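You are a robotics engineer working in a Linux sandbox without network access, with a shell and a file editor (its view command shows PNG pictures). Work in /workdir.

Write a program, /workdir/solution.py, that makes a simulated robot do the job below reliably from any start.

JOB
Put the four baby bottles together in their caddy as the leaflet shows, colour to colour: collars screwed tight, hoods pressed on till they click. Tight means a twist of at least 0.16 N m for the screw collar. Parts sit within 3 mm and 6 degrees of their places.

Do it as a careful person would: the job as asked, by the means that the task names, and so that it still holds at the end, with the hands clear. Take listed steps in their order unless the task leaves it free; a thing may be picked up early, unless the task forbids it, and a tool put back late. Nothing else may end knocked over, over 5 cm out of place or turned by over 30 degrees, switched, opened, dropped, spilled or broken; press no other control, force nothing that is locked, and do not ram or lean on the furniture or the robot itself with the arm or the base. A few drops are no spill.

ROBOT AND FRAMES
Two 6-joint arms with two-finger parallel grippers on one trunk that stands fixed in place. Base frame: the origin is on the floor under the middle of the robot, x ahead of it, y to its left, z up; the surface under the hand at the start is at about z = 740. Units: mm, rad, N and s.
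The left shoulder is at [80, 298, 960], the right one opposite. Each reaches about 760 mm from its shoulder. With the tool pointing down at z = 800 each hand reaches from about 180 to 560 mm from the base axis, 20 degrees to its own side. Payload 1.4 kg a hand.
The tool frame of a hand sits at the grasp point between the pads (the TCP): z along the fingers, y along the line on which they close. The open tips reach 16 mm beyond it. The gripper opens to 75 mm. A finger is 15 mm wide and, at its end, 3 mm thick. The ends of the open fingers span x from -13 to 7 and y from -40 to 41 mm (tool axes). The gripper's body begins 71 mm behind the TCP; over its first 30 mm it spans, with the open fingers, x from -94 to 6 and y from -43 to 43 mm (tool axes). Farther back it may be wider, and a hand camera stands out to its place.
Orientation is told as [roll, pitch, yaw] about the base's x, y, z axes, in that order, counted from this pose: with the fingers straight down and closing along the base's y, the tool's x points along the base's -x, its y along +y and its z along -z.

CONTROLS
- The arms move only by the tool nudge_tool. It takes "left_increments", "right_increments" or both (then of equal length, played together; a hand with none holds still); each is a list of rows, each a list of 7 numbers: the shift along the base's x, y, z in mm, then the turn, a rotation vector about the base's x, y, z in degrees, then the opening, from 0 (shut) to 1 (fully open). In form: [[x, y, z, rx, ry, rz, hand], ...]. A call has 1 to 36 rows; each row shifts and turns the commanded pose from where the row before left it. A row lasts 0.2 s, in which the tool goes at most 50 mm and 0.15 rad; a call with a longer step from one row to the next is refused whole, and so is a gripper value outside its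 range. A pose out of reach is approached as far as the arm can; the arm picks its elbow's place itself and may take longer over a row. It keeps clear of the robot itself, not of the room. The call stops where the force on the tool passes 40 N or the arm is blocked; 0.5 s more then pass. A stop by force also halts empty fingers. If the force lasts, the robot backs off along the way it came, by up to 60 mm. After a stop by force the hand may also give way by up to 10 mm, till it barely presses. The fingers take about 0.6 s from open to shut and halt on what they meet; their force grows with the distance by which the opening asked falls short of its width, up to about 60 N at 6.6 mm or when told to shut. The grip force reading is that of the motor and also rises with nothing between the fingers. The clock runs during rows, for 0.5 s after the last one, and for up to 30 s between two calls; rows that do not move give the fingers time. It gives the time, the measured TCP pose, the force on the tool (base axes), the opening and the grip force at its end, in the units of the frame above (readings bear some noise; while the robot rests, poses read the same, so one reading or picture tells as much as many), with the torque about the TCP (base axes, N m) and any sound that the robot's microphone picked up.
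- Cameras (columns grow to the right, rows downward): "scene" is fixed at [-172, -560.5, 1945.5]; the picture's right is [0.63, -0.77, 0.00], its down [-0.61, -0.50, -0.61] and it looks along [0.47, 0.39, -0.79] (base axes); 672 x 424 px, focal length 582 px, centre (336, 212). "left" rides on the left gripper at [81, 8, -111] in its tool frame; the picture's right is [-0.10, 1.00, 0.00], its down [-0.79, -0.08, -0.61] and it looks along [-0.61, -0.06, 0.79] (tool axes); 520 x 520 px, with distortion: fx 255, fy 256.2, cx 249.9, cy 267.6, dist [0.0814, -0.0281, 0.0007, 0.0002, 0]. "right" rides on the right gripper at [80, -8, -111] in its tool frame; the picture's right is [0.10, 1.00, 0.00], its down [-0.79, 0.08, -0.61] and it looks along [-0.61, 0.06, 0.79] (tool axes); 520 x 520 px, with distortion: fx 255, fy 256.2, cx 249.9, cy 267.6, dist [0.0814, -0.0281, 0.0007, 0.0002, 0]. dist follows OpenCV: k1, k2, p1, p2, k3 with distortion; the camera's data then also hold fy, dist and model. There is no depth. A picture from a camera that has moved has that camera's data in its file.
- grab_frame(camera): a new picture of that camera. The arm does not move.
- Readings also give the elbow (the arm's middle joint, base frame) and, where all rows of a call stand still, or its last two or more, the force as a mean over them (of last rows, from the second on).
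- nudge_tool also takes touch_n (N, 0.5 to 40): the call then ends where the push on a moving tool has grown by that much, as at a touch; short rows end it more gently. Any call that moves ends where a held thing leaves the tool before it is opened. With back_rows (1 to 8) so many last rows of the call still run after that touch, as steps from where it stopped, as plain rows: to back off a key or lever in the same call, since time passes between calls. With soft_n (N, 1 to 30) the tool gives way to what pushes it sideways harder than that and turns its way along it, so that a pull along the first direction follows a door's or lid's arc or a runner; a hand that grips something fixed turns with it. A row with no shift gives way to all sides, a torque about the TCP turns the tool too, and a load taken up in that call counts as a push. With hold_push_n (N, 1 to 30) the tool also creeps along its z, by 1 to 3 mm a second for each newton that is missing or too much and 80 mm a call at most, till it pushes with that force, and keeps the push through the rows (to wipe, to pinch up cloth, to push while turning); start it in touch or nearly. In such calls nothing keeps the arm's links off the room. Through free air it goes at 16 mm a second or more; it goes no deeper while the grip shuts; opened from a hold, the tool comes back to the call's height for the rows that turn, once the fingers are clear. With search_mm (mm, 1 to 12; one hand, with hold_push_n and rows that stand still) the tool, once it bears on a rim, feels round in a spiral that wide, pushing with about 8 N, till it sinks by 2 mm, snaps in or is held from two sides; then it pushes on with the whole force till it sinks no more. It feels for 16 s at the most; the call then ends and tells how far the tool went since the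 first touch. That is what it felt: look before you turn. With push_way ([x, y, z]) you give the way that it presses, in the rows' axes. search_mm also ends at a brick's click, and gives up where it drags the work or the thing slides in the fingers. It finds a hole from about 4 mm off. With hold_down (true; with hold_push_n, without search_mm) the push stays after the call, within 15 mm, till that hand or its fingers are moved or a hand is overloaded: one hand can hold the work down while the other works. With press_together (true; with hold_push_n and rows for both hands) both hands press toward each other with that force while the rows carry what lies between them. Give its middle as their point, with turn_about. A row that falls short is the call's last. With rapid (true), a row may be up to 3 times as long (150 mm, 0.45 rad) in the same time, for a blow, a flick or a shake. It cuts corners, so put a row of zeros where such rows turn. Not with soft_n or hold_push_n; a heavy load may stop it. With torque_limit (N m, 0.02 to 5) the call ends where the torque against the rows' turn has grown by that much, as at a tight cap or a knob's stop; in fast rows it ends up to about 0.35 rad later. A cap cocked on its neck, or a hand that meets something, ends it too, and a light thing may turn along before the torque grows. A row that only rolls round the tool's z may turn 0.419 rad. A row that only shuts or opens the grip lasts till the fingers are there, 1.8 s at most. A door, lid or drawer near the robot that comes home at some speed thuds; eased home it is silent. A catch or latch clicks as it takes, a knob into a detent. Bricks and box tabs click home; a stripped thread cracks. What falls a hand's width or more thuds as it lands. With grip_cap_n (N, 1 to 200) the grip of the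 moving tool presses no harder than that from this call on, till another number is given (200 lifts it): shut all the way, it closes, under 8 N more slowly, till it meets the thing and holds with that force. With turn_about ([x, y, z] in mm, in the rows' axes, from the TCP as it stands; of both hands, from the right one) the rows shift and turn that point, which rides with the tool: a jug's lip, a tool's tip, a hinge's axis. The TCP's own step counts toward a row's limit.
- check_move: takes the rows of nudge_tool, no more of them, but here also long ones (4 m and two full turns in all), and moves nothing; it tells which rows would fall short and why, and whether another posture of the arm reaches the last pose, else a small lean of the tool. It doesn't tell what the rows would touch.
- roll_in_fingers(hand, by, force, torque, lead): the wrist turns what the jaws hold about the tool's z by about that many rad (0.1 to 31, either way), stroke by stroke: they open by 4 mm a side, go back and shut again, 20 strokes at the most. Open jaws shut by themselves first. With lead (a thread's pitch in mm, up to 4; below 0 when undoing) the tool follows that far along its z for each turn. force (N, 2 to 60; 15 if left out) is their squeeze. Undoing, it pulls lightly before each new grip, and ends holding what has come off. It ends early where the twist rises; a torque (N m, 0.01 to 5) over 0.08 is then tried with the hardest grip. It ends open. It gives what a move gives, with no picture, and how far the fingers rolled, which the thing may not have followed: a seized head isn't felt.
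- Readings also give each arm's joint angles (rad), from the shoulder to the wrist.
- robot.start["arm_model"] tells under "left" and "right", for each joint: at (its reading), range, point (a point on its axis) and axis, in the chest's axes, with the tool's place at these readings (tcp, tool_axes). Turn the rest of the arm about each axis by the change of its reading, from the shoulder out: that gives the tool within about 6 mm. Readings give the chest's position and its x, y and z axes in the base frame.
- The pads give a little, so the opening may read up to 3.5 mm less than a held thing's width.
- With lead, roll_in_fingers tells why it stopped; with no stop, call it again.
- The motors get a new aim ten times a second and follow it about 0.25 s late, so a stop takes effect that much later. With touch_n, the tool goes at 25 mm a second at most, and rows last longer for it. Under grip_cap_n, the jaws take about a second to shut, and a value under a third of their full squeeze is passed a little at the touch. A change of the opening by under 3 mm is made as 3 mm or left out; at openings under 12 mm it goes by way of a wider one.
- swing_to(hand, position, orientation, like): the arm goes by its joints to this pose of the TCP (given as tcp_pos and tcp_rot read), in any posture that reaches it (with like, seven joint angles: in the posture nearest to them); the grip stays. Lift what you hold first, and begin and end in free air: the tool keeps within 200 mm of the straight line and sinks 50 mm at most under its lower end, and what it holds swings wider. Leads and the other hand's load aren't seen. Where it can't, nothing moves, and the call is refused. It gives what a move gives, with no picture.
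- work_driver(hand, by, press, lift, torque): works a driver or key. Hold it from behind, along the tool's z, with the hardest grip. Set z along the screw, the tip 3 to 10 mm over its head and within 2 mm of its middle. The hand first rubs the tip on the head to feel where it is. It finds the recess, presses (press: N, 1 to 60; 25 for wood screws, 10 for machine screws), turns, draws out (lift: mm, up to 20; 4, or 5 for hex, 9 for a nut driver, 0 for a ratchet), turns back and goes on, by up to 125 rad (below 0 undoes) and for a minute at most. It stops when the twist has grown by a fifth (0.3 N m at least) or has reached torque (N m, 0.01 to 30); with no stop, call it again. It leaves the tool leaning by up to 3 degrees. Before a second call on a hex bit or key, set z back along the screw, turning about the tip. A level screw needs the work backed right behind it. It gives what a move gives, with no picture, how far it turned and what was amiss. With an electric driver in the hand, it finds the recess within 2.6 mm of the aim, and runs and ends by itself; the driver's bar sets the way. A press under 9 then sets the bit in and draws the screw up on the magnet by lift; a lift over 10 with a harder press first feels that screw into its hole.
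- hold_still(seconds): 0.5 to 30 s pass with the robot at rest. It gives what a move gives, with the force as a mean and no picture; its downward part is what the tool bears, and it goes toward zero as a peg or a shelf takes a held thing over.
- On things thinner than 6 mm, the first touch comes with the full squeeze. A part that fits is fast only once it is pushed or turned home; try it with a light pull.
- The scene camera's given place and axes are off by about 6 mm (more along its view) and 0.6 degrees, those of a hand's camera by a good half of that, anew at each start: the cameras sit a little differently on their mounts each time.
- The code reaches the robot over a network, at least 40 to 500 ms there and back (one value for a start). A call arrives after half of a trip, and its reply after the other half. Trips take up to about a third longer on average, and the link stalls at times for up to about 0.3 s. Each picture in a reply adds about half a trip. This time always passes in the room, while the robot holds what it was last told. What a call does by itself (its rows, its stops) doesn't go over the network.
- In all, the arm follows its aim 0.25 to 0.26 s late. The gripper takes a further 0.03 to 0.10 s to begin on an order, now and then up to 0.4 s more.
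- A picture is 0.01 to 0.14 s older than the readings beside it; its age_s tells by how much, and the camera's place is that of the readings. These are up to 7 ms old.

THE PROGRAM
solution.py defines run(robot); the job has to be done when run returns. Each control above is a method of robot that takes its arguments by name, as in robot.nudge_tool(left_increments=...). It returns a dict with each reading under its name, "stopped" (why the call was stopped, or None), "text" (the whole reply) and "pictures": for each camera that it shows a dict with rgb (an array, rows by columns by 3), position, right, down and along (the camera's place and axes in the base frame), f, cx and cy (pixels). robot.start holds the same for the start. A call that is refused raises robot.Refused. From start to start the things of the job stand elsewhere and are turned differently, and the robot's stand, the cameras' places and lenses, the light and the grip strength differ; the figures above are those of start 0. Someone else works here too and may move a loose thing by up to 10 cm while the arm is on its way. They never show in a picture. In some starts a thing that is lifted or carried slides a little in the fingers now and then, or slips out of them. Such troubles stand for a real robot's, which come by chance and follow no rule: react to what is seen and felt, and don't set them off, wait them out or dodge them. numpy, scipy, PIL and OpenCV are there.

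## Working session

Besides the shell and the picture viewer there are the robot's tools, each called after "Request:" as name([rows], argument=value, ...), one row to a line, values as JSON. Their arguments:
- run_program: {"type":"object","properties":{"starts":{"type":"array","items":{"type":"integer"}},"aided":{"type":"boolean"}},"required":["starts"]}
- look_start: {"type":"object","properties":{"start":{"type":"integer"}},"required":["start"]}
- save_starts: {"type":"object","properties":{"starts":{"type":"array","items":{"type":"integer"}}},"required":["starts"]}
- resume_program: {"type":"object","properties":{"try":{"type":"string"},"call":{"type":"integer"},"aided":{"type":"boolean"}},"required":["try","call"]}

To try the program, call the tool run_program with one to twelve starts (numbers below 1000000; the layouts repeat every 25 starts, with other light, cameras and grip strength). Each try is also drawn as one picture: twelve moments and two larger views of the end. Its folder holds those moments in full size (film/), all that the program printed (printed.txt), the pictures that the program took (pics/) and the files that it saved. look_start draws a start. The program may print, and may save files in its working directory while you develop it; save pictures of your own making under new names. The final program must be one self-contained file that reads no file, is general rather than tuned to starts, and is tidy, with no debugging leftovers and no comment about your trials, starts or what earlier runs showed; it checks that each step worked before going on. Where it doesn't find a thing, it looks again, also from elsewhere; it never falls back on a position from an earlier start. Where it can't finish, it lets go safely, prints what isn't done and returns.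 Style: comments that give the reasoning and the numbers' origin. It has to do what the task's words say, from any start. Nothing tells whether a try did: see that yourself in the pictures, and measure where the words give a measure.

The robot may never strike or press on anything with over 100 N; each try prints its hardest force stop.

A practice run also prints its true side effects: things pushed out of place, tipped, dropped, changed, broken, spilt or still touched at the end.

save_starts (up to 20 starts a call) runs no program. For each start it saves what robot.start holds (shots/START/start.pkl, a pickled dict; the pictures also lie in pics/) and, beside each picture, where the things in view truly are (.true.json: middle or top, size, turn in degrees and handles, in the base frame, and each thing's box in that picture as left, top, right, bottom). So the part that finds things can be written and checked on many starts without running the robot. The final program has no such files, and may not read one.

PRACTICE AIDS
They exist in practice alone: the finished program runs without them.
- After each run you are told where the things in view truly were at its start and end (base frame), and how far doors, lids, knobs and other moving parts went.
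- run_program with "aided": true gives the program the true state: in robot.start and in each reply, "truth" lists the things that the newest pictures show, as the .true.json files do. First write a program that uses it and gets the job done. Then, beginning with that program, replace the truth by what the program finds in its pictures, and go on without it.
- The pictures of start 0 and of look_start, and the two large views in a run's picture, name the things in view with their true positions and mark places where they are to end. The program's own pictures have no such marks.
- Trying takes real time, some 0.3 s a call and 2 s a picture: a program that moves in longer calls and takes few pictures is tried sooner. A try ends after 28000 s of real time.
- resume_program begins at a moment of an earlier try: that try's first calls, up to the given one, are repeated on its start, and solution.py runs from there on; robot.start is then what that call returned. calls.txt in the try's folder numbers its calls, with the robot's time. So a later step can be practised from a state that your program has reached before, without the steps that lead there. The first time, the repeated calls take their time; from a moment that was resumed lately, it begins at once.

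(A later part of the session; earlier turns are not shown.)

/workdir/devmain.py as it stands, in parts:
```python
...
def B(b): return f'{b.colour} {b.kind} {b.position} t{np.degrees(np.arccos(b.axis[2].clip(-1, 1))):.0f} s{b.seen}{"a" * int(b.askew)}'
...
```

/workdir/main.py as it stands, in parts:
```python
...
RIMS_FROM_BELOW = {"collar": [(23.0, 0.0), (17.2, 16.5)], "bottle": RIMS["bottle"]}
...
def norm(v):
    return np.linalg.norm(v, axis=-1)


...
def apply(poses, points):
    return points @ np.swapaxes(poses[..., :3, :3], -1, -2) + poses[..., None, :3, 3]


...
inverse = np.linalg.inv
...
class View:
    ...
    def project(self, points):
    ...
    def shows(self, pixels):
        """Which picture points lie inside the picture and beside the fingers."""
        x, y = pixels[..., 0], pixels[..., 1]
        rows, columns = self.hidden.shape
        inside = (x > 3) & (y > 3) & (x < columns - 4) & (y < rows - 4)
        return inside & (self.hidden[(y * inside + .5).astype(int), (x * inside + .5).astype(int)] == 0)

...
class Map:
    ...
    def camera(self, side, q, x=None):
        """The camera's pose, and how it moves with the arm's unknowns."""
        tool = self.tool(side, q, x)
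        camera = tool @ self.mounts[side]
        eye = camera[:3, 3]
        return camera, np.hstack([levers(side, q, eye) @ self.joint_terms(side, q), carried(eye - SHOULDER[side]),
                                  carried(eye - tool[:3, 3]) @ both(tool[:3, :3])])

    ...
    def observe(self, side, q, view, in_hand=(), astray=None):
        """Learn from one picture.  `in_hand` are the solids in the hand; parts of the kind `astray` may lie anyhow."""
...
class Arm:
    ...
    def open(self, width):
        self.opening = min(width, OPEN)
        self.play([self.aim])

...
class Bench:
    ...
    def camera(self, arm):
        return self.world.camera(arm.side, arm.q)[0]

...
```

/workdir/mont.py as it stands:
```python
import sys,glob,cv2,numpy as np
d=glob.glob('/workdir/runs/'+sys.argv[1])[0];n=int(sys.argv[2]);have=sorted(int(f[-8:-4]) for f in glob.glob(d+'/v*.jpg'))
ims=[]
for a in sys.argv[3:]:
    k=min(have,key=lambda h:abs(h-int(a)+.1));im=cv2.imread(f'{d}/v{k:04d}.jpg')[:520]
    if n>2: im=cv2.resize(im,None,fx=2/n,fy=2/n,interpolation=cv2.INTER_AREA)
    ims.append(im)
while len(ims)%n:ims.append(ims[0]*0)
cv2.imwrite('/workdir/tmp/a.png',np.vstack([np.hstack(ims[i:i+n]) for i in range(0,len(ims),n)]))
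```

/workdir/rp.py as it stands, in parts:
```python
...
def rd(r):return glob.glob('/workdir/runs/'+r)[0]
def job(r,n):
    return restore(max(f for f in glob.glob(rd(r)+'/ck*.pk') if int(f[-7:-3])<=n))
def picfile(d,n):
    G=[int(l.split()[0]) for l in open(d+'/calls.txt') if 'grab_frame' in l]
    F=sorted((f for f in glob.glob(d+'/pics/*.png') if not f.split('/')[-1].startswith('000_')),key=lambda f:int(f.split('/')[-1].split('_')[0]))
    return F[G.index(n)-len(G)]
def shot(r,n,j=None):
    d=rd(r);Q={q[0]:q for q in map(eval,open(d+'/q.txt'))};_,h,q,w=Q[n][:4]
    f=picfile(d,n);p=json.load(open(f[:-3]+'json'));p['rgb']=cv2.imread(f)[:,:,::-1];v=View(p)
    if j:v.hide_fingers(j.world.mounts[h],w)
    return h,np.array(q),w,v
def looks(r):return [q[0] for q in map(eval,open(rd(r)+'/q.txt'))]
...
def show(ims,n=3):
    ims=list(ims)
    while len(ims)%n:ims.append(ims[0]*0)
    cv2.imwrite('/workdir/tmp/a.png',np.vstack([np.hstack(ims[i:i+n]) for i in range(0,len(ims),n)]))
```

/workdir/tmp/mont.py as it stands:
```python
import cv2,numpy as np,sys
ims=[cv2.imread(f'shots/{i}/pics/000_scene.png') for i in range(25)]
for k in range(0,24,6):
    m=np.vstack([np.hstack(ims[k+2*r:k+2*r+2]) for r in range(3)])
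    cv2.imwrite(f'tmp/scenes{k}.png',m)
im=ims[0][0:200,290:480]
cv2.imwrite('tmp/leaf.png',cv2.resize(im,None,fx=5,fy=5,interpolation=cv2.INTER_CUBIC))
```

Request:
run_program(starts=[43,25,30,32,33,34], aided=true)

```text
start 43: the program ran to its end; ended at 3199 s after 1322 calls; force stops 0; side effects: none; picture: runs/065_start43/film.png
truly, at the start (base frame, mm): bottle caddy middle [520.0, 76.0, 756.0], turned -89.0 degrees; baby bottle middle [557.0, 361.0, 790.0], turned -158.0 degrees; vent tube middle [368.0, -251.0, 753.0], turned -179.0 degrees; teat middle [442.0, -158.0, 760.0], turned 23.0 degrees; baby bottle middle [404.0, 267.0, 790.0], turned 19.0 degrees; vent tube middle [410.0, -237.0, 753.0], turned 19.0 degrees; teat middle [647.0, -244.0, 760.0], turned 67.0 degrees; baby bottle middle [335.0, 465.0, 790.0], turned 107.0 degrees; vent tube middle [691.0, -364.0, 753.0], turned -105.0 degrees; teat middle [625.0, -60.0, 760.0], turned 106.0 degrees; baby bottle middle [459.0, 439.0, 790.0], turned -170.0 degrees; vent tube middle [289.0, -330.0, 753.0], turned 155.0 degrees; screw collar middle [377.0, 61.0, 749.0], turned -21.0 degrees; bottle hood middle [412.0, 182.0, 764.0], turned 174.0 degrees; screw collar middle [573.0, -152.0, 749.0], turned 77.0 degrees; bottle hood middle [319.0, 306.0, 764.0], turned -75.0 degrees
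truly, at the end (base frame, mm): bottle caddy middle [488.0, 83.0, 756.0], turned -95.0 degrees; baby bottle middle [497.0, 206.0, 798.0], turned -173.0 degrees; teat middle [442.0, -158.0, 760.0], turned 23.0 degrees; baby bottle middle [491.0, 124.0, 798.0], turned -4.0 degrees; vent tube middle [478.0, -38.0, 816.0], turned -18.0 degrees; teat middle [647.0, -244.0, 760.0], turned 67.0 degrees; baby bottle middle [485.0, 43.0, 798.0], turned 33.0 degrees; vent tube middle [485.0, 44.0, 816.0], turned 42.0 degrees; teat middle [625.0, -60.0, 760.0], turned 106.0 degrees; baby bottle middle [478.0, -38.0, 798.0], turned 115.0 degrees; teat middle [507.0, -81.0, 768.0], turned 9.0 degrees; screw collar middle [377.0, 61.0, 749.0], turned -21.0 degrees; bottle hood middle [412.0, 182.0, 764.0], turned 174.0 degrees; screw collar middle [573.0, -152.0, 749.0], turned 77.0 degrees; bottle hood middle [319.0, 306.0, 764.0], turned -75.0 degrees; screw collar middle [336.0, -477.0, 749.0], turned -141.0 degrees
Trying again: the right arm stopped: stopped in row 14 (right hand): the held thing left the tool; the commanded pose is now the measured one.
Trying again: a teat is missing.
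Trying again: a teat is missing.
Trying again: a teat is missing.
Trying again: a teat is missing.
Trying again: a teat is missing.
Trying again: a teat is missing.
Trying again: a teat is missing.
Trying again: a teat is missing.
Trying again: a teat is missing.
Trying again: a teat is missing.
Trying again: a teat is missing.
Trying again: a teat is missing.
Trying again: a teat is missing.
Trying again: a teat is missing.
Trying again: a teat is missing.
Trying again: a teat is missing.
Trying again: a teat is missing.
Trying again: a teat is missing.
Trying again: a teat is missing.
Giving up: too many tries went wrong.
Not done on the teal bottle: teat, collar, hood.
Not done on the pink bottle: teat, collar, hood.
Not done on the yellow bottle: teat, collar, hood.
Not done on the purple bottle: teat, collar, hood.
END calls 1322 clock 3199 real 1534 wait 1172

start 25: the program ran to its end; ended at 2109 s after 1133 calls; force stops 0; side effects: none; picture: runs/065_start25/film.png
truly, at the start (base frame, mm): bottle caddy middle [560.0, 132.0, 756.0], turned -91.0 degrees; baby bottle middle [493.0, 352.0, 790.0], turned -177.0 degrees; vent tube middle [548.0, -385.0, 753.0], turned 68.0 degrees; teat middle [330.0, -35.0, 760.0], turned 8.0 degrees; baby bottle middle [453.0, 242.0, 790.0], turned 150.0 degrees; vent tube middle [647.0, -384.0, 753.0], turned 136.0 degrees; teat middle [472.0, -18.0, 760.0], turned 119.0 degrees; baby bottle middle [623.0, 359.0, 790.0], turned -49.0 degrees; vent tube middle [582.0, -199.0, 753.0], turned -107.0 degrees; teat middle [661.0, -4.0, 760.0], turned 149.0 degrees; baby bottle middle [752.0, 442.0, 790.0], turned 114.0 degrees; vent tube middle [400.0, -384.0, 753.0], turned 55.0 degrees; teat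 middle [658.0, -142.0, 760.0], turned 13.0 degrees; screw collar middle [385.0, -123.0, 749.0], turned -92.0 degrees; bottle hood middle [432.0, 532.0, 764.0], turned -18.0 degrees; screw collar middle [466.0, -132.0, 749.0], turned -92.0 degrees
truly, at the end (base frame, mm): bottle caddy middle [532.0, 163.0, 756.0], turned -106.0 degrees; baby bottle middle [567.0, 280.0, 798.0], turned -55.0 degrees; vent tube middle [522.0, 123.0, 816.0], turned -110.0 degrees; baby bottle middle [544.0, 202.0, 798.0], turned -111.0 degrees; vent tube middle [500.0, 45.0, 816.0], turned -160.0 degrees; baby bottle middle [521.0, 124.0, 798.0], turned 66.0 degrees; vent tube middle [566.0, 279.0, 816.0], turned 123.0 degrees; baby bottle middle [500.0, 44.0, 798.0], turned 121.0 degrees; vent tube middle [544.0, 201.0, 816.0], turned -94.0 degrees; screw collar middle [567.0, 280.0, 846.0], turned -73.0 degrees; bottle hood middle [567.0, 280.0, 874.0], turned -62.0 degrees; screw collar middle [544.0, 202.0, 846.0], turned -76.0 degrees; bottle hood middle [544.0, 202.0, 873.0], turned 159.0 degrees; screw collar middle [521.0, 124.0, 846.0], turned 96.0 degrees; bottle hood middle [521.0, 124.0, 873.0], turned 49.0 degrees; screw collar middle [500.0, 44.0, 846.0], turned 166.0 degrees
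END calls 1133 clock 2109 real 1329 wait 1169

start 30: the program ran to its end; ended at 2049 s after 1095 calls; force stops 0; side effects: none; picture: runs/065_start30/film.png
truly, at the start (base frame, mm): bottle caddy middle [500.0, 122.0, 756.0], turned 17.0 degrees; baby bottle middle [670.0, 311.0, 790.0], turned 175.0 degrees; vent tube middle [690.0, -328.0, 753.0], turned 57.0 degrees; teat middle [524.0, -95.0, 760.0], turned 109.0 degrees; baby bottle middle [558.0, 282.0, 790.0], turned -33.0 degrees; vent tube middle [382.0, -220.0, 753.0], turned 86.0 degrees; teat middle [519.0, -457.0, 760.0], turned 58.0 degrees; baby bottle middle [693.0, 437.0, 790.0], turned 119.0 degrees; vent tube middle [501.0, -291.0, 793.0], turned 49.0 degrees; teat middle [741.0, -215.0, 760.0], turned -59.0 degrees; baby bottle middle [409.0, 511.0, 790.0], turned 131.0 degrees; vent tube middle [356.0, -446.0, 753.0], turned 149.0 degrees; teat middle [483.0, -26.0, 760.0], turned 86.0 degrees; screw collar middle [540.0, -180.0, 749.0], turned 148.0 degrees; bottle hood middle [520.0, 411.0, 764.0], turned -130.0 degrees; screw collar middle [611.0, -90.0, 749.0], turned -5.0 degrees
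truly, at the end (base frame, mm): bottle caddy middle [465.0, 112.0, 756.0], turned 35.0 degrees; baby bottle middle [364.0, 40.0, 798.0], turned -170.0 degrees; baby bottle middle [431.0, 88.0, 798.0], turned -13.0 degrees; baby bottle middle [497.0, 135.0, 798.0], turned -143.0 degrees; baby bottle middle [566.0, 182.0, 798.0], turned 157.0 degrees; vent tube middle [565.0, 182.0, 816.0], turned 142.0 degrees; bottle hood middle [364.0, 40.0, 873.0], turned -139.0 degrees; screw collar middle [431.0, 88.0, 846.0], turned -103.0 degrees; bottle hood middle [431.0, 88.0, 873.0], turned -108.0 degrees; screw collar middle [497.0, 135.0, 846.0], turned -6.0 degrees; bottle hood middle [497.0, 135.0, 873.0], turned 57.0 degrees; screw collar middle [566.0, 182.0, 846.0], turned -134.0 degrees; bottle hood middle [566.0, 182.0, 873.0], turned 77.0 degrees; drying stand middle [487.0, -324.0, 780.0], turned -77.0 degrees
Trying again: the teal hood is not where it was.
END calls 1095 clock 2049 real 1266 wait 1125

start 32: the program ran to its end; ended at 2210 s after 1097 calls; force stops 0; side effects: none; picture: runs/065_start32/film.png
truly, at the start (base frame, mm): bottle caddy middle [532.0, 10.0, 756.0], turned -90.0 degrees; baby bottle middle [447.0, 10.0, 790.0], turned -92.0 degrees; vent tube middle [278.0, -309.0, 753.0], turned 6.0 degrees; teat middle [618.0, 103.0, 760.0], turned -30.0 degrees; baby bottle middle [584.0, 288.0, 790.0], turned 35.0 degrees; vent tube middle [681.0, -275.0, 753.0], turned -133.0 degrees; teat middle [569.0, -285.0, 760.0], turned 3.0 degrees; baby bottle middle [650.0, 419.0, 790.0], turned -142.0 degrees; vent tube middle [461.0, -83.0, 753.0], turned -153.0 degrees; teat middle [716.0, -359.0, 760.0], turned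 -87.0 degrees; baby bottle middle [502.0, 432.0, 790.0], turned 172.0 degrees; vent tube middle [457.0, -280.0, 753.0], turned 135.0 degrees; teat middle [397.0, -449.0, 760.0], turned 86.0 degrees; screw collar middle [599.0, -503.0, 749.0], turned 110.0 degrees; bottle hood middle [486.0, 275.0, 764.0], turned -44.0 degrees; screw collar middle [316.0, -169.0, 749.0], turned 171.0 degrees
truly, at the end (base frame, mm): bottle caddy middle [493.0, 2.0, 756.0], turned -95.0 degrees; baby bottle middle [501.0, 124.0, 798.0], turned 99.0 degrees; baby bottle middle [498.0, 42.0, 798.0], turned 42.0 degrees; baby bottle middle [490.0, -38.0, 798.0], turned 134.0 degrees; vent tube middle [482.0, -120.0, 816.0], turned 160.0 degrees; baby bottle middle [482.0, -121.0, 798.0], turned 95.0 degrees; screw collar middle [501.0, 124.0, 846.0], turned 168.0 degrees; bottle hood middle [501.0, 124.0, 873.0], turned -60.0 degrees; screw collar middle [498.0, 42.0, 846.0], turned 91.0 degrees; bottle hood middle [498.0, 42.0, 873.0], turned -18.0 degrees; screw collar middle [490.0, -38.0, 846.0], turned 73.0 degrees; bottle hood middle [490.0, -38.0, 873.0], turned 104.0 degrees; screw collar middle [482.0, -121.0, 846.0], turned 152.0 degrees; bottle hood middle [482.0, -121.0, 873.0], turned 163.0 degrees; drying stand middle [473.0, -371.0, 780.0], turned -90.0 degrees
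END calls 1097 clock 2209 real 1359 wait 1200

start 33: the program ran to its end; ended at 2215 s after 1124 calls; force stops 0; side effects: none; picture: runs/065_start33/film.png
truly, at the start (base frame, mm): bottle caddy middle [536.0, -75.0, 756.0], turned -88.0 degrees; baby bottle middle [349.0, 65.0, 790.0], turned 152.0 degrees; vent tube middle [442.0, -265.0, 753.0], turned 98.0 degrees; teat middle [436.0, 38.0, 760.0], turned 70.0 degrees; baby bottle middle [487.0, 324.0, 790.0], turned -51.0 degrees; vent tube middle [520.0, -536.0, 753.0], turned 93.0 degrees; teat middle [533.0, -360.0, 760.0], turned -100.0 degrees; baby bottle middle [538.0, 154.0, 790.0], turned -66.0 degrees; vent tube middle [307.0, -362.0, 753.0], turned 104.0 degrees; teat middle [415.0, -63.0, 760.0], turned 155.0 degrees; baby bottle middle [679.0, 131.0, 790.0], turned -54.0 degrees; vent tube middle [242.0, -513.0, 753.0], turned 138.0 degrees; teat middle [649.0, -442.0, 760.0], turned -47.0 degrees; screw collar middle [303.0, -205.0, 749.0], turned 39.0 degrees; bottle hood middle [237.0, 118.0, 764.0], turned 138.0 degrees; screw collar middle [444.0, -352.0, 749.0], turned -72.0 degrees
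truly, at the end (base frame, mm): bottle caddy middle [507.0, -85.0, 756.0], turned -76.0 degrees; baby bottle middle [479.0, 34.0, 798.0], turned -155.0 degrees; baby bottle middle [496.0, -46.0, 798.0], turned 56.0 degrees; vent tube middle [479.0, 34.0, 816.0], turned -177.0 degrees; screw collar middle [479.0, 34.0, 846.0], turned -49.0 degrees; bottle hood middle [479.0, 34.0, 873.0], turned -93.0 degrees; screw collar middle [496.0, -46.0, 846.0], turned -59.0 degrees; bottle hood middle [496.0, -46.0, 873.0], turned -171.0 degrees; bottle hood middle [517.0, -124.0, 874.0], turned 35.0 degrees; bottle hood middle [538.0, -204.0, 873.0], turned 157.0 degrees; drying stand middle [438.0, -460.0, 780.0], turned -87.0 degrees; folded t-shirt middle [348.0, 856.0, 770.0], turned -89.0 degrees; folded t-shirt middle [353.0, 861.0, 750.0], turned -91.0 degrees
Trying again: the purple hood cannot be put there as it lies in the fingers.
Trying again: the purple hood is not where it was.
END calls 1124 clock 2214 real 1368 wait 1185

start 34: the program ran to its end; ended at 2703 s after 1272 calls; force stops 0; side effects: none; picture: runs/065_start34/film.png
truly, at the start (base frame, mm): bottle caddy middle [482.0, 60.0, 756.0], turned -90.0 degrees; baby bottle middle [376.0, 113.0, 790.0], turned -151.0 degrees; vent tube middle [327.0, -59.0, 753.0], turned -76.0 degrees; teat middle [404.0, -169.0, 760.0], turned 17.0 degrees; baby bottle middle [208.0, 344.0, 790.0], turned -135.0 degrees; vent tube middle [327.0, -244.0, 753.0], turned 54.0 degrees; teat middle [457.0, -416.0, 760.0], turned -106.0 degrees; baby bottle middle [344.0, 320.0, 790.0], turned 77.0 degrees; vent tube middle [368.0, -16.0, 753.0], turned 96.0 degrees; teat middle [575.0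, 62.0, 760.0], turned 48.0 degrees; baby bottle middle [609.0, 427.0, 790.0], turned -15.0 degrees; vent tube middle [653.0, -230.0, 753.0], turned -76.0 degrees; teat middle [715.0, -243.0, 760.0], turned -124.0 degrees; screw collar middle [239.0, -212.0, 749.0], turned 37.0 degrees; bottle hood middle [308.0, 471.0, 764.0], turned -166.0 degrees; screw collar middle [602.0, -324.0, 749.0], turned 68.0 degrees
truly, at the end (base frame, mm): bottle caddy middle [482.0, 60.0, 756.0], turned -90.0 degrees; baby bottle middle [481.0, 183.0, 798.0], turned -91.0 degrees; baby bottle middle [483.0, 101.0, 798.0], turned -129.0 degrees; baby bottle middle [483.0, 19.0, 798.0], turned 76.0 degrees; baby bottle middle [483.0, -62.0, 798.0], turned 85.0 degrees; vent tube middle [483.0, -62.0, 816.0], turned -46.0 degrees; screw collar middle [481.0, 183.0, 846.0], turned 29.0 degrees; bottle hood middle [481.0, 183.0, 874.0], turned 145.0 degrees; screw collar middle [483.0, 101.0, 846.0], turned -13.0 degrees; bottle hood middle [483.0, 101.0, 874.0], turned -70.0 degrees; screw collar middle [483.0, 19.0, 846.0], turned 100.0 degrees; bottle hood middle [483.0, 19.0, 873.0], turned -127.0 degrees; screw collar middle [483.0, -62.0, 846.0], turned 151.0 degrees; bottle hood middle [483.0, -62.0, 873.0], turned -74.0 degrees; drying stand middle [425.0, -326.0, 780.0], turned -90.0 degrees
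Trying again: the left arm stopped: out of reach.
Trying again: the caddy is not where it was.
END calls 1272 clock 2703 real 1613 wait 1408
```

```bash
cd /workdir && W=200 ./lg 065_start43 0 9999 'TROUBLE' | head -3; n=$(./lg 065_start43 0 9999 'TROUBLE' | head -1 | awk '{print $1}'); W=170 ./lg 065_start43 $((n-8)) $((n+60)) | head -50; ./py mont.py 065_start43 4 $(seq $((n+2)) 4 $((n+48)))
```

```text
 394 851 TROUBLE the right arm stopped: stopped in row 14 (right hand): the held thing left the tool; the commanded pose is now the measured one
 447 979 TROUBLE a teat is missing
 497 1105 TROUBLE a teat is missing
 386 835 look r n4 | +tan teat [571.7 -266.8 740.6] t0 s43 T [-4.7 3.8 -0.6] tilt 0
 388 838 look r n4 | +tan teat [571.7 -266.8 740.6] t0 s44 T [-4.7 3.8 -0.6] tilt 0
 390 841 look r n4 | +tan teat [571.7 -266.8 740.6] t0 s45 T [-4.7 3.8 -0.6] tilt 0
 391 844 shut 28.1 8.3
 392 846 line [-0.7 -1. -81.7] w 27.6
 393 846 look r n3 load ok in [5.6 0. 22.1] a-17.8 w27.6 at [570.3 -267.1 759.4] T [-4.3 3.1 0.6] tilt 0 0.65/26 1.00/56 | Xtan teat [571.7 -266.8 740.6] t0 s45 T [-5.7 2
 393 846 put q [56. 80. 111. 91. 156. -3.] [484.7 -41.6 849.1] [0. 0. 1.]
 394 851 !! stopped in row 14 (right hand): the held thing left the tool; the commanded pose is now the measured one []
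 394 851 TROUBLE the right arm stopped: stopped in row 14 (right hand): the held thing left the tool; the commanded pose is now the measured one
 396 853 == fit teat real 453 wait 358
 396 853 search
 399 857 look r n13
 401 861 look r n7
 404 873 look l n10
 406 877 look l n4
 409 890 look r n6
 411 894 look r n10
 414 904 look r n1
 417 913 look l n7
 419 916 look l n0
 421 921 look l n10
 423 927 look l n0
 426 936 look r n10
 428 940 look r n7
 430 944 look r n2
 430 944 inspect [504.9 201.9 849.1]
 433 954 look l n6
 435 957 look l n4
 435 957 inspect [498.7 120.3 849.5]
 437 961 look l n11
 439 965 look l n10
 439 965 inspect [492.4 39.2 849.1]
 441 968 look l n7
 443 971 look l n7
 443 971 inspect [484.4 -41.9 849.1]
 445 975 look l n7
 447 979 look l n9
 447 979 TROUBLE a teat is missing
 447 979 == fit teat real 509 wait 400
 447 979 search
 449 983 look l n8
 452 994 look r n3
 454 998 look r n4
```

View /workdir/tmp/a.png

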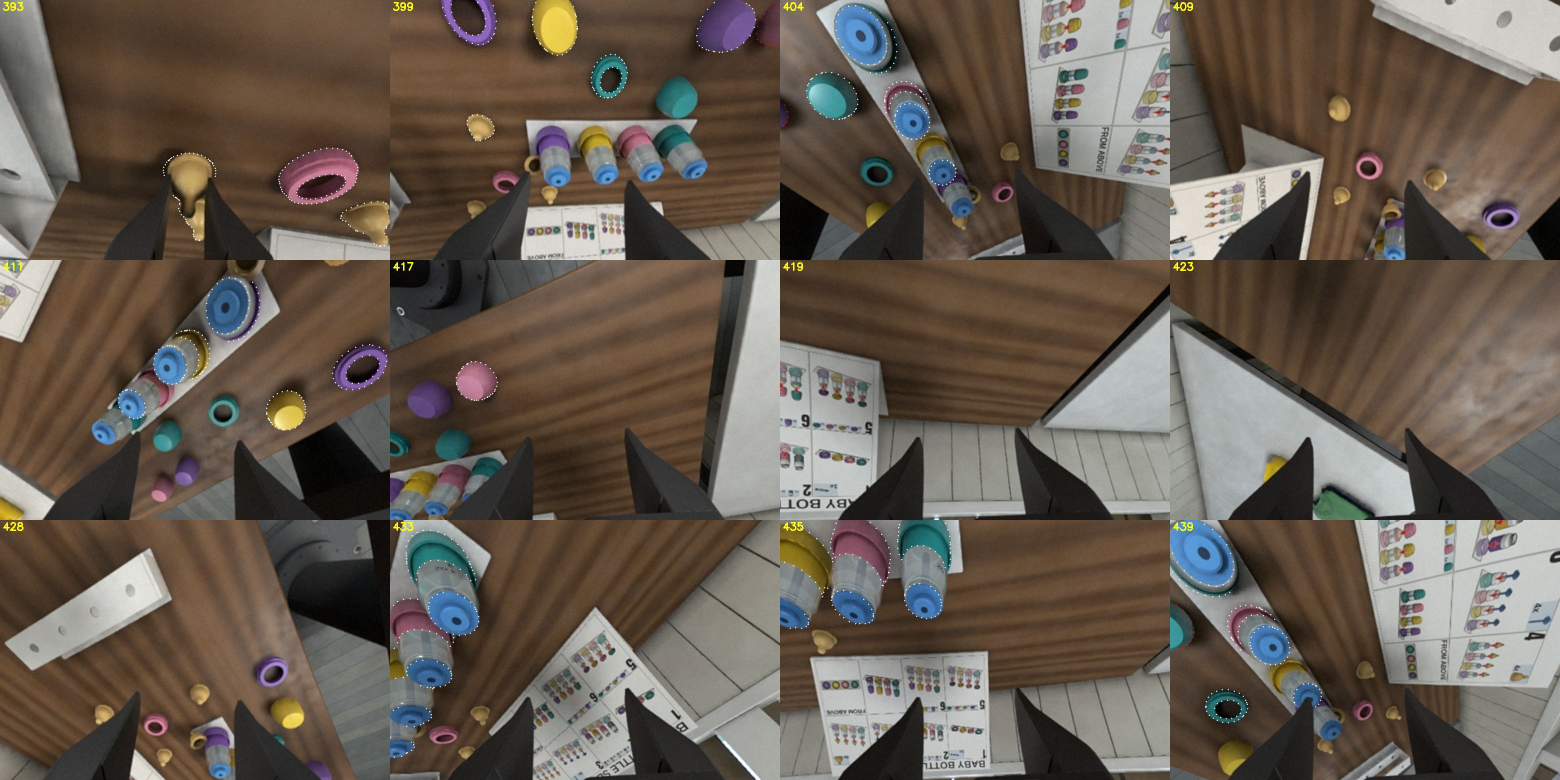

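```bash
cd /workdir && cat rp.py && cat > tmp/t13.py <<'EOF'
from rp import *
r='065_start43';j=job(r,396);P=np.array([507+4.7,-81-3.8,768.])
out=[]
for n,(side,q,w) in looks(r).items():
    if n<396: continue
    cam=j.world.camera(side,np.array(q))[0];own=apply(inverse(cam),P[None]);v=j.lenses[side]
    px=v.project(own)
    if own[0,2]>30 and v.shows(px)[0]: out.append((norm(own[0]),n,px[0]))
out.sort(key=lambda x:x[0]);print(len(out),[(int(d),n) for d,n,_ in out[:24]])
ims=[]
for d,n,px in out[:24]:
    im=cv2.imread(picfile(r,n));im=cv2.copyMakeBorder(im,50,50,50,50,0);x,y=px.astype(int)+50
    im=cv2.resize(im[y-40:y+40,x-40:x+40],(200,200),interpolation=cv2.INTER_CUBIC);cv2.putText(im,f'{n} {d:.0f}',(3,15),0,.5,(0,255,255),1);ims.append(im)
show(ims,8)
EOF
./py tmp/t13.py
```

```text
import sys,glob,json,time;sys.path.insert(0,'/workdir')
import devmain as M
from devmain import *
np.set_printoptions(precision=2,suppress=True,linewidth=170)
def rd(r):return glob.glob('/workdir/runs/'+r)[0]
def job(r,n):
    return restore(max(f for f in glob.glob(rd(r)+'/ck*.pk') if int(f[-7:-3])<=n))
def picfile(d,n):
    G=[int(l.split()[0]) for l in open(d+'/calls.txt') if 'grab_frame' in l]
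    F=sorted((f for f in glob.glob(d+'/pics/*.png') if not f.split('/')[-1].startswith('000_')),key=lambda f:int(f.split('/')[-1].split('_')[0]))
    return F[G.index(n)-len(G)]
def shot(r,n,j=None):
    d=rd(r);Q={q[0]:q for q in map(eval,open(d+'/q.txt'))};_,h,q,w=Q[n][:4]
    f=picfile(d,n);p=json.load(open(f[:-3]+'json'));p['rgb']=cv2.imread(f)[:,:,::-1];v=View(p)
    if j:v.hide_fingers(j.world.mounts[h],w)
    return h,np.array(q),w,v
def looks(r):return [q[0] for q in map(eval,open(rd(r)+'/q.txt'))]
def zoom(v,S,al=None,f=4,half=70,reach=3):
    c=v.project(S[0].middle[None])[0];al=al or S
    A=np.array([[f,0,f*(half-c[0])],[0,f,f*(half-c[1])]],np.float32)
    im=cv2.warpAffine(np.clip(v.image*1.2,0,255).astype(np.uint8)[:,:,::-1],A,(2*half*f,2*half*f),flags=cv2.INTER_CUBIC)
    for s in S:
        if s.colour:
            p,n=open_outline(v,s,al)
            if not len(p):continue
            o,_=find_edges(v,s.colour,p,n,reach)
            for x,e in zip(v.project(p),o):cv2.circle(im,tuple(np.rint(A@np.r_[x,1]).astype(int)),1,(0,0,255) if e!=e else (255,255,255) if abs(e)<1.1 else (0,255,255),-1)
    return im
def show(ims,n=3):
    ims=list(ims)
    while len(ims)%n:ims.append(ims[0]*0)
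    cv2.imwrite('/workdir/tmp/a.png',np.vstack([np.hstack(ims[i:i+n]) for i in range(0,len(ims),n)]))Traceback (most recent call last):
  File "/workdir/tmp/t13.py", line 4, in <module>
    for n,(side,q,w) in looks(r).items():
                        ^^^^^^^^^^^^^^
AttributeError: 'list' object has no attribute 'items'
```

```bash
cd /workdir && sed -i "s/^for n,(side,q,w) in looks(r).items():/for n,side,q,w in map(eval,open(rd(r)+'\/q.txt')):/; s/picfile(r,n)/picfile(rd(r),n)/" tmp/t13.py && ./py tmp/t13.py
```

```text
245 [(307, 814), (308, 1054), (308, 904), (308, 560), (308, 1156), (309, 992), (309, 510), (309, 764), (310, 1246), (310, 648), (311, 454), (311, 706), (347, 962), (347, 900), (348, 1286), (348, 1234), (349, 1056), (350, 426), (351, 401), (357, 526), (358, 616), (358, 994), (358, 1190), (359, 766)]
```

View /workdir/tmp/a.png

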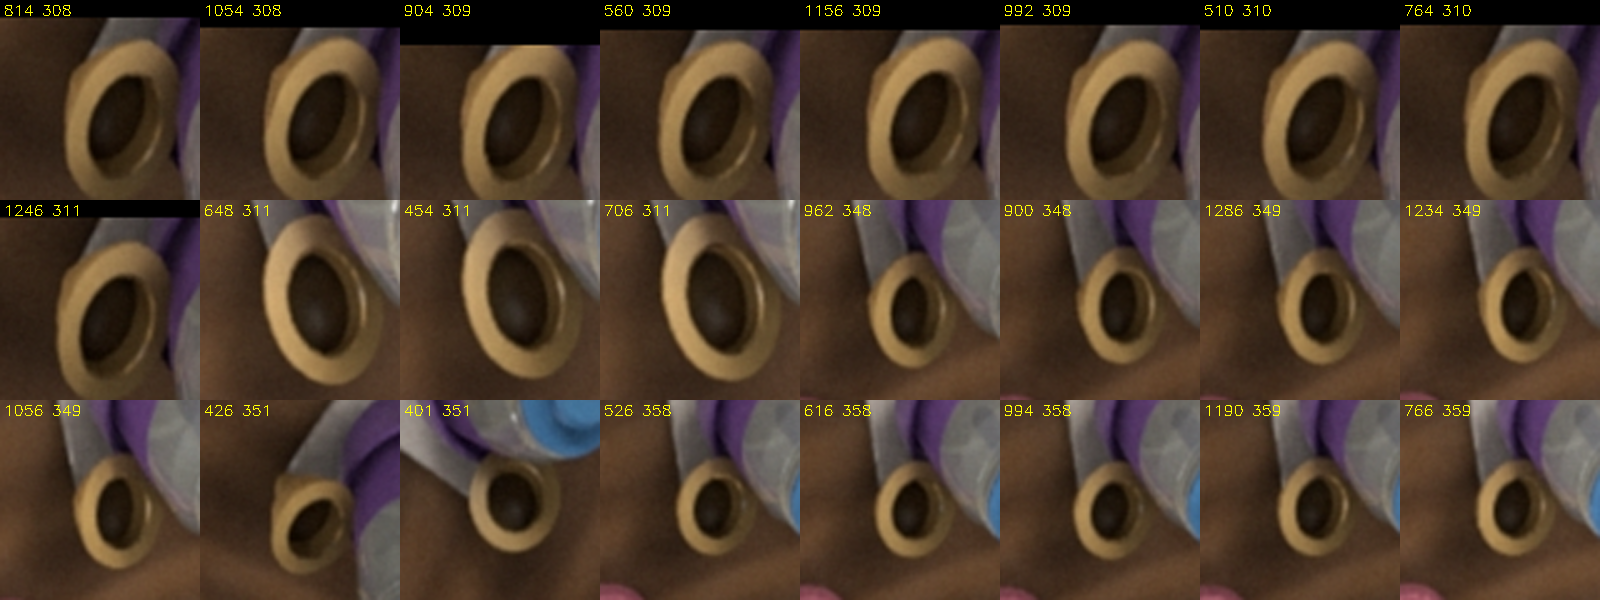

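```bash
cd /workdir && cat > tmp/t14.py <<'EOF'
from rp import *
r='065_start43';j=job(r,396);P=np.array([507+4.7,-81-3.8,768.])
out=[]
for n,side,q,w in map(eval,open(rd(r)+'/q.txt')):
    if n<396 or n>560: continue
    cam=j.world.camera(side,np.array(q))[0];own=apply(inverse(cam),P[None]);v=j.lenses[side]
    px=v.project(own)
    if own[0,2]>30 and v.shows(px)[0]: out.append((norm(own[0]),n,px[0]))
out.sort(key=lambda x:x[0]);print(len(out),[(int(d),n) for d,n,_ in out[:16]])
ims=[[],[]]
for d,n,px in out[:16]:
    h,q,w,v=shot(r,n,j)
    m=np.dstack([v.masks['purple']*255,v.masks['tan']*255,v.masks['yellow']*255])
    for k,im in enumerate((np.clip(v.image*1.3,0,255).astype(np.uint8)[:,:,::-1],m)):
        im=cv2.copyMakeBorder(np.ascontiguousarray(im),50,50,50,50,0);x,y=px.astype(int)+50
        im=cv2.resize(im[y-40:y+40,x-40:x+40],(200,200),interpolation=cv2.INTER_CUBIC);cv2.putText(im,f'{n} {d:.0f}',(3,15),0,.5,(0,255,255),1);ims[k].append(im)
show(ims[0][:8]+ims[1][:8]+ims[0][8:]+ims[1][8:],8)
EOF
./py tmp/t14.py; cat src/6_plan.py
```

```text
45 [(308, 560), (309, 510), (311, 454), (350, 426), (351, 401), (357, 526), (361, 495), (362, 445), (362, 543), (368, 497), (369, 545), (369, 447), (383, 499), (388, 474), (392, 481), (396, 399)]

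# --------------------------------------------------------------------------- grips and plans

class Grip:
    """A way to take a part: the fingers close square to its axis, and may lean and spin about it.

    `height` is where the pads' lowest corner comes on the part.  `leans` (degrees) is the range of
    the angle between the fingers and the axis; above 0 the camera's side goes down.  Under -48 the
    finger's wide back would come lower than its tip.  `width` is the opening that the grip reads, give
    or take `slack`, and `soft` the width at rest of a part that gives in it.  Outside `span` the held
    part lies in the hand's shadow or mirrors the room.
    """

    def __init__(self, height, leans, opening, width, force, depth=8.0, fits=True, soft=None, span=WHOLE, slack=4.5, top=np.inf):
        self.height, self.opening, self.width, self.force = height, opening, width, force
        self.fits, self.soft, self.span, self.slack = fits, soft, span, slack
        self.depth = depth                          # the axis crosses the pads so far past the TCP
        self.top = top                              # coming from the part's foot, the pads go no higher than this
        self.leans = np.radians(np.concatenate([np.arange(a, b + 1, 6) for a, b in zip(leans[::2], leans[1::2])]))

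    def tools(self, position, axis, spins, skew=0.0):
        """The tool's poses for all leans (rows) and spins (columns), turned by `skew` about the vertical."""
        rotation = about(1, -self.leans) @ DOWN
        corner = (16 - self.depth) * abs(np.cos(self.leans)) + 7.5 * abs(np.sin(self.leans))
        level = np.minimum(self.height + corner, np.where(abs(self.leans) > 1.2, self.top - corner, np.inf))
        own = pose(rotation, level[:, None] * UP - self.depth * rotation[..., 2])
        tools = along(position, axis) @ pose(about(2, spins), np.zeros(3)) @ own[:, None]
        return pose(about(2, skew) @ tools[..., :3, :3],
                    tools[..., :3, 3] + self.depth * tools[..., :3, 2] @ (np.eye(3) - about(2, skew).T))


# The further grips (the bottle's neck, the vent's tube, the teat's nipple, the hood higher up) serve only to fetch.
GRIPS = {"bottle": [Grip(55, (-48, 78), 75, 52.8, 25), Grip(87, (66, 84), 64, 42, 25, 10, fits=False)],
         "vent": [Grip(2.7, (-48, 84), 36, 23.4, 15), Grip(-28, (-132, -78), 21, 8.5, 15, 11, fits=False),
                  Grip(-46, (-126, -36, 84, 126), 22, 8.5, 15, 11, fits=False)],
         "teat": [Grip(4.5, (-48, 66), 52, 28, 7, soft=33.8, span=(-1, 16), slack=7),
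                  Grip(26, (30, 72), 34, 9, 8, 10, fits=False, soft=12.0)],
         "collar": [Grip(3, (-48, 60), 72, 52.5, 25)],
         "hood": [Grip(5, (-48, 66), 72, 50.5, 15, soft=54.7, span=(-1, 36)),
                  Grip(24, (42, 66), 70, 48, 15, fits=False, soft=52.0, span=(-1, 36))]}
# A part that has tipped over is taken round its middle, from any side.
ALL_ROUND = (-174, 180)
RIGHTING = {"bottle": [Grip(height, ALL_ROUND, 75, 52.8, 25, fits=False) for height in (38, 12)],
            "teat": [Grip(2, ALL_ROUND, 60, 30, 7, fits=False, soft=38.0, slack=10),
                     Grip(8, ALL_ROUND, 52, 28, 7, fits=False, soft=33.8, slack=10)],
            "collar": [Grip(2.5, ALL_ROUND, 72, 52.5, 25, fits=False, top=14)],
            "hood": [Grip(8, ALL_ROUND, 72, 50, 15, fits=False, soft=54.0, slack=6),
                     Grip(22, ALL_ROUND, 70, 48, 15, fits=False, soft=52.0, slack=6)]}
# Where no hand gets square to a lying vent, its tube is taken askew: the fingers swing it round as they shut.
SKEWS = np.radians([-10, 10, -20, 20, -30, 30, -42, 42])
SPINS = np.radians(np.arange(0, 360, 7.5))
STANDOFF = 60.0                                     # from here the fingers are clear of any part that they will take
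RELAY = 3.0                                         # what it costs to set a part down on the way


def grips_for(body):
    return (RIGHTING if body.tipped else GRIPS)[body.kind]


class Choices:
    """All ways for one arm to take one grip at one place, with what each costs (inf: impossible).

    `shifts` are further places, relative to this one, that the hand has to get to with the part.
    """

    def __init__(self, world, room, side, grip, position, axis, shifts=(), spins=SPINS, skew=0.0):
        self.side, self.grip = side, grip
        self.opening = grip.opening + 20 * abs(skew)    # a pad is up to 20 mm wide
        self.tools = grip.tools(position, axis, spins, skew)
        self.q = world.joints(side, self.tools)
        self.cost = np.full(self.tools.shape[:2], np.inf)
        self.back = np.zeros(self.tools.shape[:2] + (3,))
        index = np.nonzero((margins(self.q) > 0).all(-1))
        if not len(index[0]) or skew and grip.fits:
            return
        tools = self.tools[index]

        # What is already in the hand may lie a little off the plan, and there is no other grip to choose.
        least_elbow, least_rest, least_clear = (.17, .03, 1) if isinstance(grip, Load) else (.2, .05, 3)

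        def strain(tools):
            """Near a joint's end the arm cannot correct its aim, and near things it must not err."""
            postures = world.joints(side, tools)
            left = margins(postures)
            elbow, rest = left[:, 2], np.delete(left, 2, 1).min(1)
            clear = room.clearance(side, np.nan_to_num(postures), self.opening)
            cost = (np.maximum(.6 - elbow, 0) / .3) ** 2 + (np.maximum(.35 - elbow, 0) / .06) ** 2
            cost += (np.maximum(.2 - rest, 0) / .15) ** 2 + (np.maximum(12 - clear, 0) / 5) ** 2
            return np.where((elbow > least_elbow) & (rest > least_rest) & (clear >= least_clear), cost, np.inf)

        cost = np.max([strain(shifted(tools, shift)) for shift in [np.zeros(3), *shifts]], 0)
        keep = np.isfinite(cost)
        index, tools, cost = tuple(i[keep] for i in index), tools[keep], cost[keep]
        # The hand comes and goes along its fingers, where the camera keeps the part in view, or else upright.
        backs = np.array([unit(UP / 2 - tools[:, :3, 2]), UP + 0 * tools[:, :3, 2]]) * STANDOFF
        extra = np.array([np.maximum(strain(shifted(tools, back / 2)), strain(shifted(tools, back))) for back in backs])
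        extra[1] += .8
        self.back[index] = backs[extra.argmin(0), np.arange(len(tools))]
        eyes = apply(shifted(tools, self.back[index] / 2), MOUNT[side][None, :3, 3])
        view = room.distance(eyes + np.linspace(.15, .75, 7)[:, None] * (position + 10 * UP - eyes)).min(1)
        self.cost[index] = (np.maximum(cost, extra.min(0)) + 1.2 * (view < 4) + .08 * self.q[index][:, 5] ** 2
                            + .5 * np.arccos(-tools[:, 2, 2].clip(-1, 1)) ** 2
                            + grip.fits * .4 * (grip.leans[index[0]] - .25) ** 2 + 3 * abs(skew))
        for tool in room.shunned:
            distance, angle = gap(tools, tool)
            self.cost[index] += 4 * (distance < 30) * np.maximum(1 - angle / .8, 0)

    def best(self, lean):
        """For a lean: the least cost, the tool's pose, and the shift that takes it clear of the part."""
        spin = self.cost[lean].argmin()
        return self.cost[lean, spin], self.tools[lean, spin], self.back[lean, spin]


class Station:
    """A place where a part is, or could be put, with the cheapest way there for each arm, grip and lean."""

    def __init__(self, world, room, grips, position, axis, shifts, base=None, skew=0.0):
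        self.world, self.room, self.grips = world, room, grips
        self.position, self.axis, self.shifts, self.skew = position, axis, shifts, skew
        self.base = base                            # the cup or bottle, if this is a seat

    def choices(self, side, grip):
        choices = Choices(self.world, self.room, side, grip, self.position, self.axis, self.shifts, skew=self.skew)
        if self.base:                               # leaning by more than 66 degrees, the camera is too low to see a seat
            choices.cost[(grip.leans > 1.2 + .1 * isinstance(grip, Load)) | (not grip.fits)] = np.inf
        return choices

    @cached_property
    def options(self):
        ways = [self.choices(side, grip) for side in SIDE for grip in self.grips]
        return [(choices, lean) for choices in ways for lean in range(len(choices.cost))]

    @cached_property
    def cost(self):
        return np.array([choices.cost[lean].min() for choices, lean in self.options])

    def way(self, arm):
        """The best way here for the part in this arm's hand, as it lies there now."""
        return self.choices(arm.side, arm.load).best(0)


def cheapest(source, targets, stops):
    """The cost of the best way to one of the targets with up to two stops, and the station that it goes to first."""
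    ends = np.array([target.cost for target in targets])
    totals = (source.cost + ends).min(1)
    if stops:
        costs = np.array([stop.cost for stop in stops])
        onward = (costs + ends.min(0)).min(1) + RELAY
        onward = np.minimum(onward, ((costs[:, None] + costs).min(2) + onward).min(1) + RELAY)
        totals = np.r_[totals, (costs + source.cost).min(1) + onward]
    return totals.min(), (targets + stops)[totals.argmin()]


def aimed(tool, inside, position, axis):
    """The pose nearest to `tool` in which a part, lying in the hand as `inside`, is at this place."""
    rotation = turn(swing(tool[:3, :3] @ inside[1], axis)) @ tool[:3, :3]
    return pose(rotation, position - rotation @ inside[0])


# How far a part may have pivoted between the pads, and slid along them, and still be held.
PIVOTS = np.radians(np.arange(-63, 64, 7))
SLIDES = np.array([(x, 0, z) for x in range(-20, 21, 2) for z in range(-20, 21, 2)], float)


class Load:
    """A part in the hand, and how it lies there (tool axes).  To the planner it is a grip with a single lean."""

    def __init__(self, body, grip, tool):
        self.body, self.grip, self.opening, self.fits = body, grip, grip.opening, grip.fits
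        self.pads, self.bumps = np.array([0, 0, grip.depth]), 0
        position, axis = body.in_view(tool)
        square = turn(swing(axis, unit(axis * (1, 0, 1))))      # the fingers centre it and turn it square
        self.inside = self.anchor = (self.pads + square @ (position - self.pads)) * (1, 0, 1), square @ axis

    @property
    def leans(self):
        return np.arctan2(self.inside[1][:1], -self.inside[1][2:])

    def tools(self, position, axis, spins, skew):
        return (along(position, axis) @ pose(about(2, spins), np.zeros(3)) @ inverse(along(*self.inside)))[None]

    def in_view(self, mount, inside=None):
        position, axis = inside or self.inside
        return (position - mount[:3, 3]) @ mount[:3, :3], axis @ mount[:3, :3]

    def fitted(self, view, mount, others, start, looseness):
        """The sighting and the pose that it gives, if the part may have slid along the pads and pivoted between them."""
        (position, axis), into = start, both(mount[:3, :3].T)
        lever = carried(position - self.pads)
        covariance = lever @ np.diag(np.square([looseness, .4, looseness, .015, .035 * looseness, .015])) @ lever.T
        guess = self.in_view(mount, start)
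        sighting = sight(view, self.body.layers, *guess, others, into @ covariance @ into.T, 6, self.grip.span)
        if not sighting:
            return None, None
        sighting.blur(.2, .01)
        rows = sighting.rows @ into
        change = covariance @ rows.T @ np.linalg.solve(rows @ covariance @ rows.T + np.eye(5), sighting.misfit(*guess))
        return sighting, (position + change[:3], turn(change[3:]) @ axis)

    def guesses(self, view, mount, up):
        """Up to three poses whose outline parts the colour from the rest much better than the known one's does.

        A part slides down by its weight, or up when it meets something, but hardly sideways.
        """
        (position, axis), insides, contrasts = self.anchor, [], []
        for pivot in about(1, PIVOTS):
            insides.append((self.pads + pivot @ (position - self.pads), pivot @ axis))
            points, normals = solids_of(self.body.layers, *self.in_view(mount, insides[-1]), self.grip.span)[0].outline(3)
            points = points + (SLIDES @ mount[:3, :3])[:, None]
            inner, outer = (view.coloured(self.body.colour, view.project(points + way * normals), np.nan) for way in (-1.5, 1.5))
            contrasts.append([np.nansum(inner - outer, 1), np.isfinite(inner - outer).sum(1) + 8])
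        # Eight points more count for the known pose and against any other: a short outline proves nothing.
        sums, counts = np.swapaxes(contrasts, 0, 1)
        known = ((sums + 8) / counts)[len(PIVOTS) // 2, norm(SLIDES) < 2.5].max()
        fits = sums / counts - norm(SLIDES) / 300 - norm(cross(SLIDES, up)) / 40 - abs(PIVOTS[:, None]) / 10
        return [(insides[i][0] + SLIDES[fits[i].argmax()], insides[i][1])
                for i in np.argsort(-fits.max(1))[:3] if fits[i].max() > known]

    def check(self, view, mount, width, up, others):
        """Measure how the part lies in the hand (`up` is in tool axes).  False if it is not seen there."""
        plain = view.without([other for other in others if other.colour == self.body.colour])
        if self.grip.soft:                          # the pads give about 1.3 mm
            view, plain = (each.squeezed(mount, min(1, (width + 1.3) / self.grip.soft)) for each in (view, plain))
        still, here = self.fitted(view, mount, others, self.anchor, 1)
        slides = [self.fitted(view, mount, others, start, 1.5) for start in self.guesses(plain, mount, up)]
        slides = [(slid.support * slid.count, there) for slid, there in slides
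                  if slid and slid.count > 30 and slid.support > max(.7, still.support if still else 0)]
        if slides:
            self.inside = self.anchor = max(slides, key=lambda slide: slide[0])[1]
        elif still:
            self.inside = here
        return bool(slides or still)
```

View /workdir/tmp/a.png

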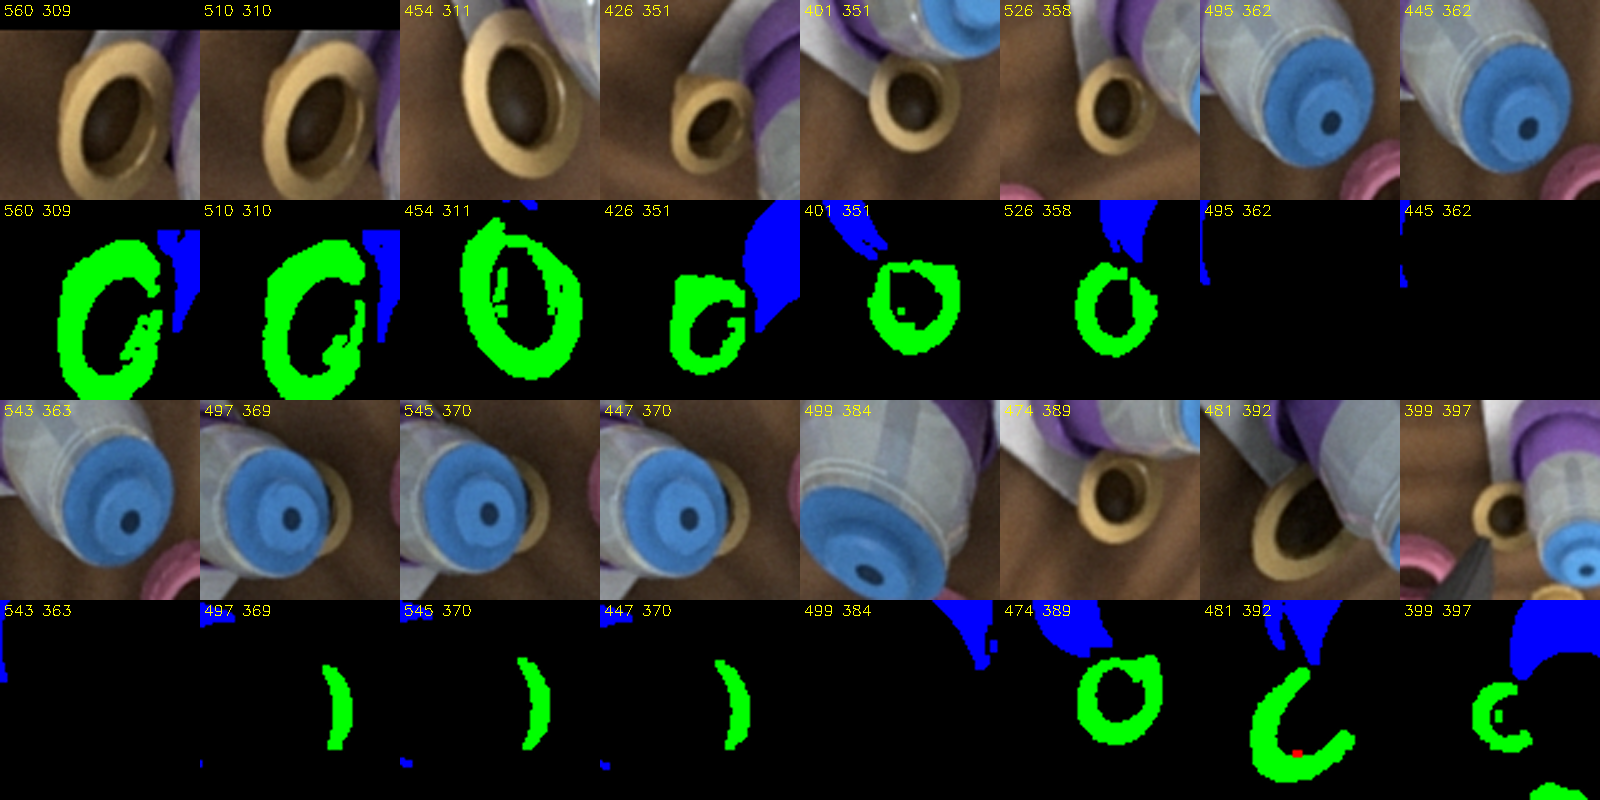

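```bash
cd /workdir && cat > tmp/t15.py <<'EOF'
from rp import *
from multiprocessing import Pool
r='065_start43';P=np.array([507+4.7,-81-3.8,768.])
def go(rims):
    if rims: M.RIMS_FROM_BELOW['teat']=rims
    else: M.RIMS_FROM_BELOW.pop('teat',None)
    j=job(r,396);o=[str(rims)]
    for n in [n for n in looks(r) if 396<n<=530]:
        h,q,w,v=shot(r,n,j);v.in_rack=inverse(j.ground.rack)@j.world.camera(h,q)[0]
        j.world.observe(h,q,v,[],'teat')
        for b in j.world.bodies:
            if b.kind=='teat' and norm(b.position-P)<60 and b.last==j.world.looks: o.append(f'  {n} {B(b)} mid-P {b.position+20*b.axis-P} ax {b.axis}')
    return '\n'.join(o[:7])+f' total {len(o)-1}'
with Pool(2) as p: print('\n'.join(p.map(go,[[(13.5,.5),(13,6)],[(14,.5),(14,5)]],1)))
EOF
time ./py tmp/t15.py; grep -o "teat[^;]*" runs/065_start43/pics/*.true.json 2>/dev/null | head -2; ls runs/065_start43/pics | tail -3
```

```text
[(13.5, 0.5), (13, 6)]
  401 tan teat [509.52 -83.07 783.18] t144 s1a mid-P [ 5.66 10.5  -1.  ] ax [ 0.39  0.44 -0.81]
  426 tan teat [506.68 -80.23 789.28] t156 s1a mid-P [ 0.28 -1.44  2.96] ax [ 0.27 -0.3  -0.92]
  428 tan teat [508.39 -79.35 786.88] t156 s2a mid-P [ 2.07 -0.57  0.58] ax [ 0.27 -0.3  -0.91]
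  439 tan teat [508.94 -78.97 786.09] t156 s3a mid-P [ 2.59 -0.16 -0.22] ax [ 0.27 -0.3  -0.92]
  447 tan teat [508.78 -79.06 786.26] t156 s4a mid-P [ 2.45 -0.24 -0.06] ax [ 0.27 -0.3  -0.92]
  454 tan teat [508.82 -79.06 786.22] t156 s5a mid-P [ 2.58 -0.24 -0.07] ax [ 0.27 -0.3  -0.91] total 15
[(14, 0.5), (14, 5)]
  401 tan teat [511.2  -82.96 778.98] t143 s1a mid-P [ 7.62 10.83 -4.93] ax [ 0.41  0.45 -0.8 ]
  426 tan teat [510.17 -78.13 784.37] t156 s1a mid-P [ 4.13  0.68 -1.85] ax [ 0.28 -0.3  -0.91]
  428 tan teat [508.79 -78.79 786.34] t156 s2a mid-P [ 2.49 -0.2   0.11] ax [ 0.27 -0.31 -0.91]
  439 tan teat [508.82 -78.77 786.29] t156 s3a mid-P [ 2.53 -0.13  0.05] ax [ 0.27 -0.31 -0.91]
  447 tan teat [508.68 -78.76 786.31] t156 s4a mid-P [ 2.4  -0.14  0.08] ax [ 0.27 -0.31 -0.91]
  454 tan teat [508.74 -78.8  786.27] t156 s5a mid-P [ 2.34 -0.18 -0.  ] ax [ 0.26 -0.31 -0.91] total 16
996_left.png
998_left.json
998_left.png
real	0m20.312s
user	0m38.389s
sys	0m0.213s
```

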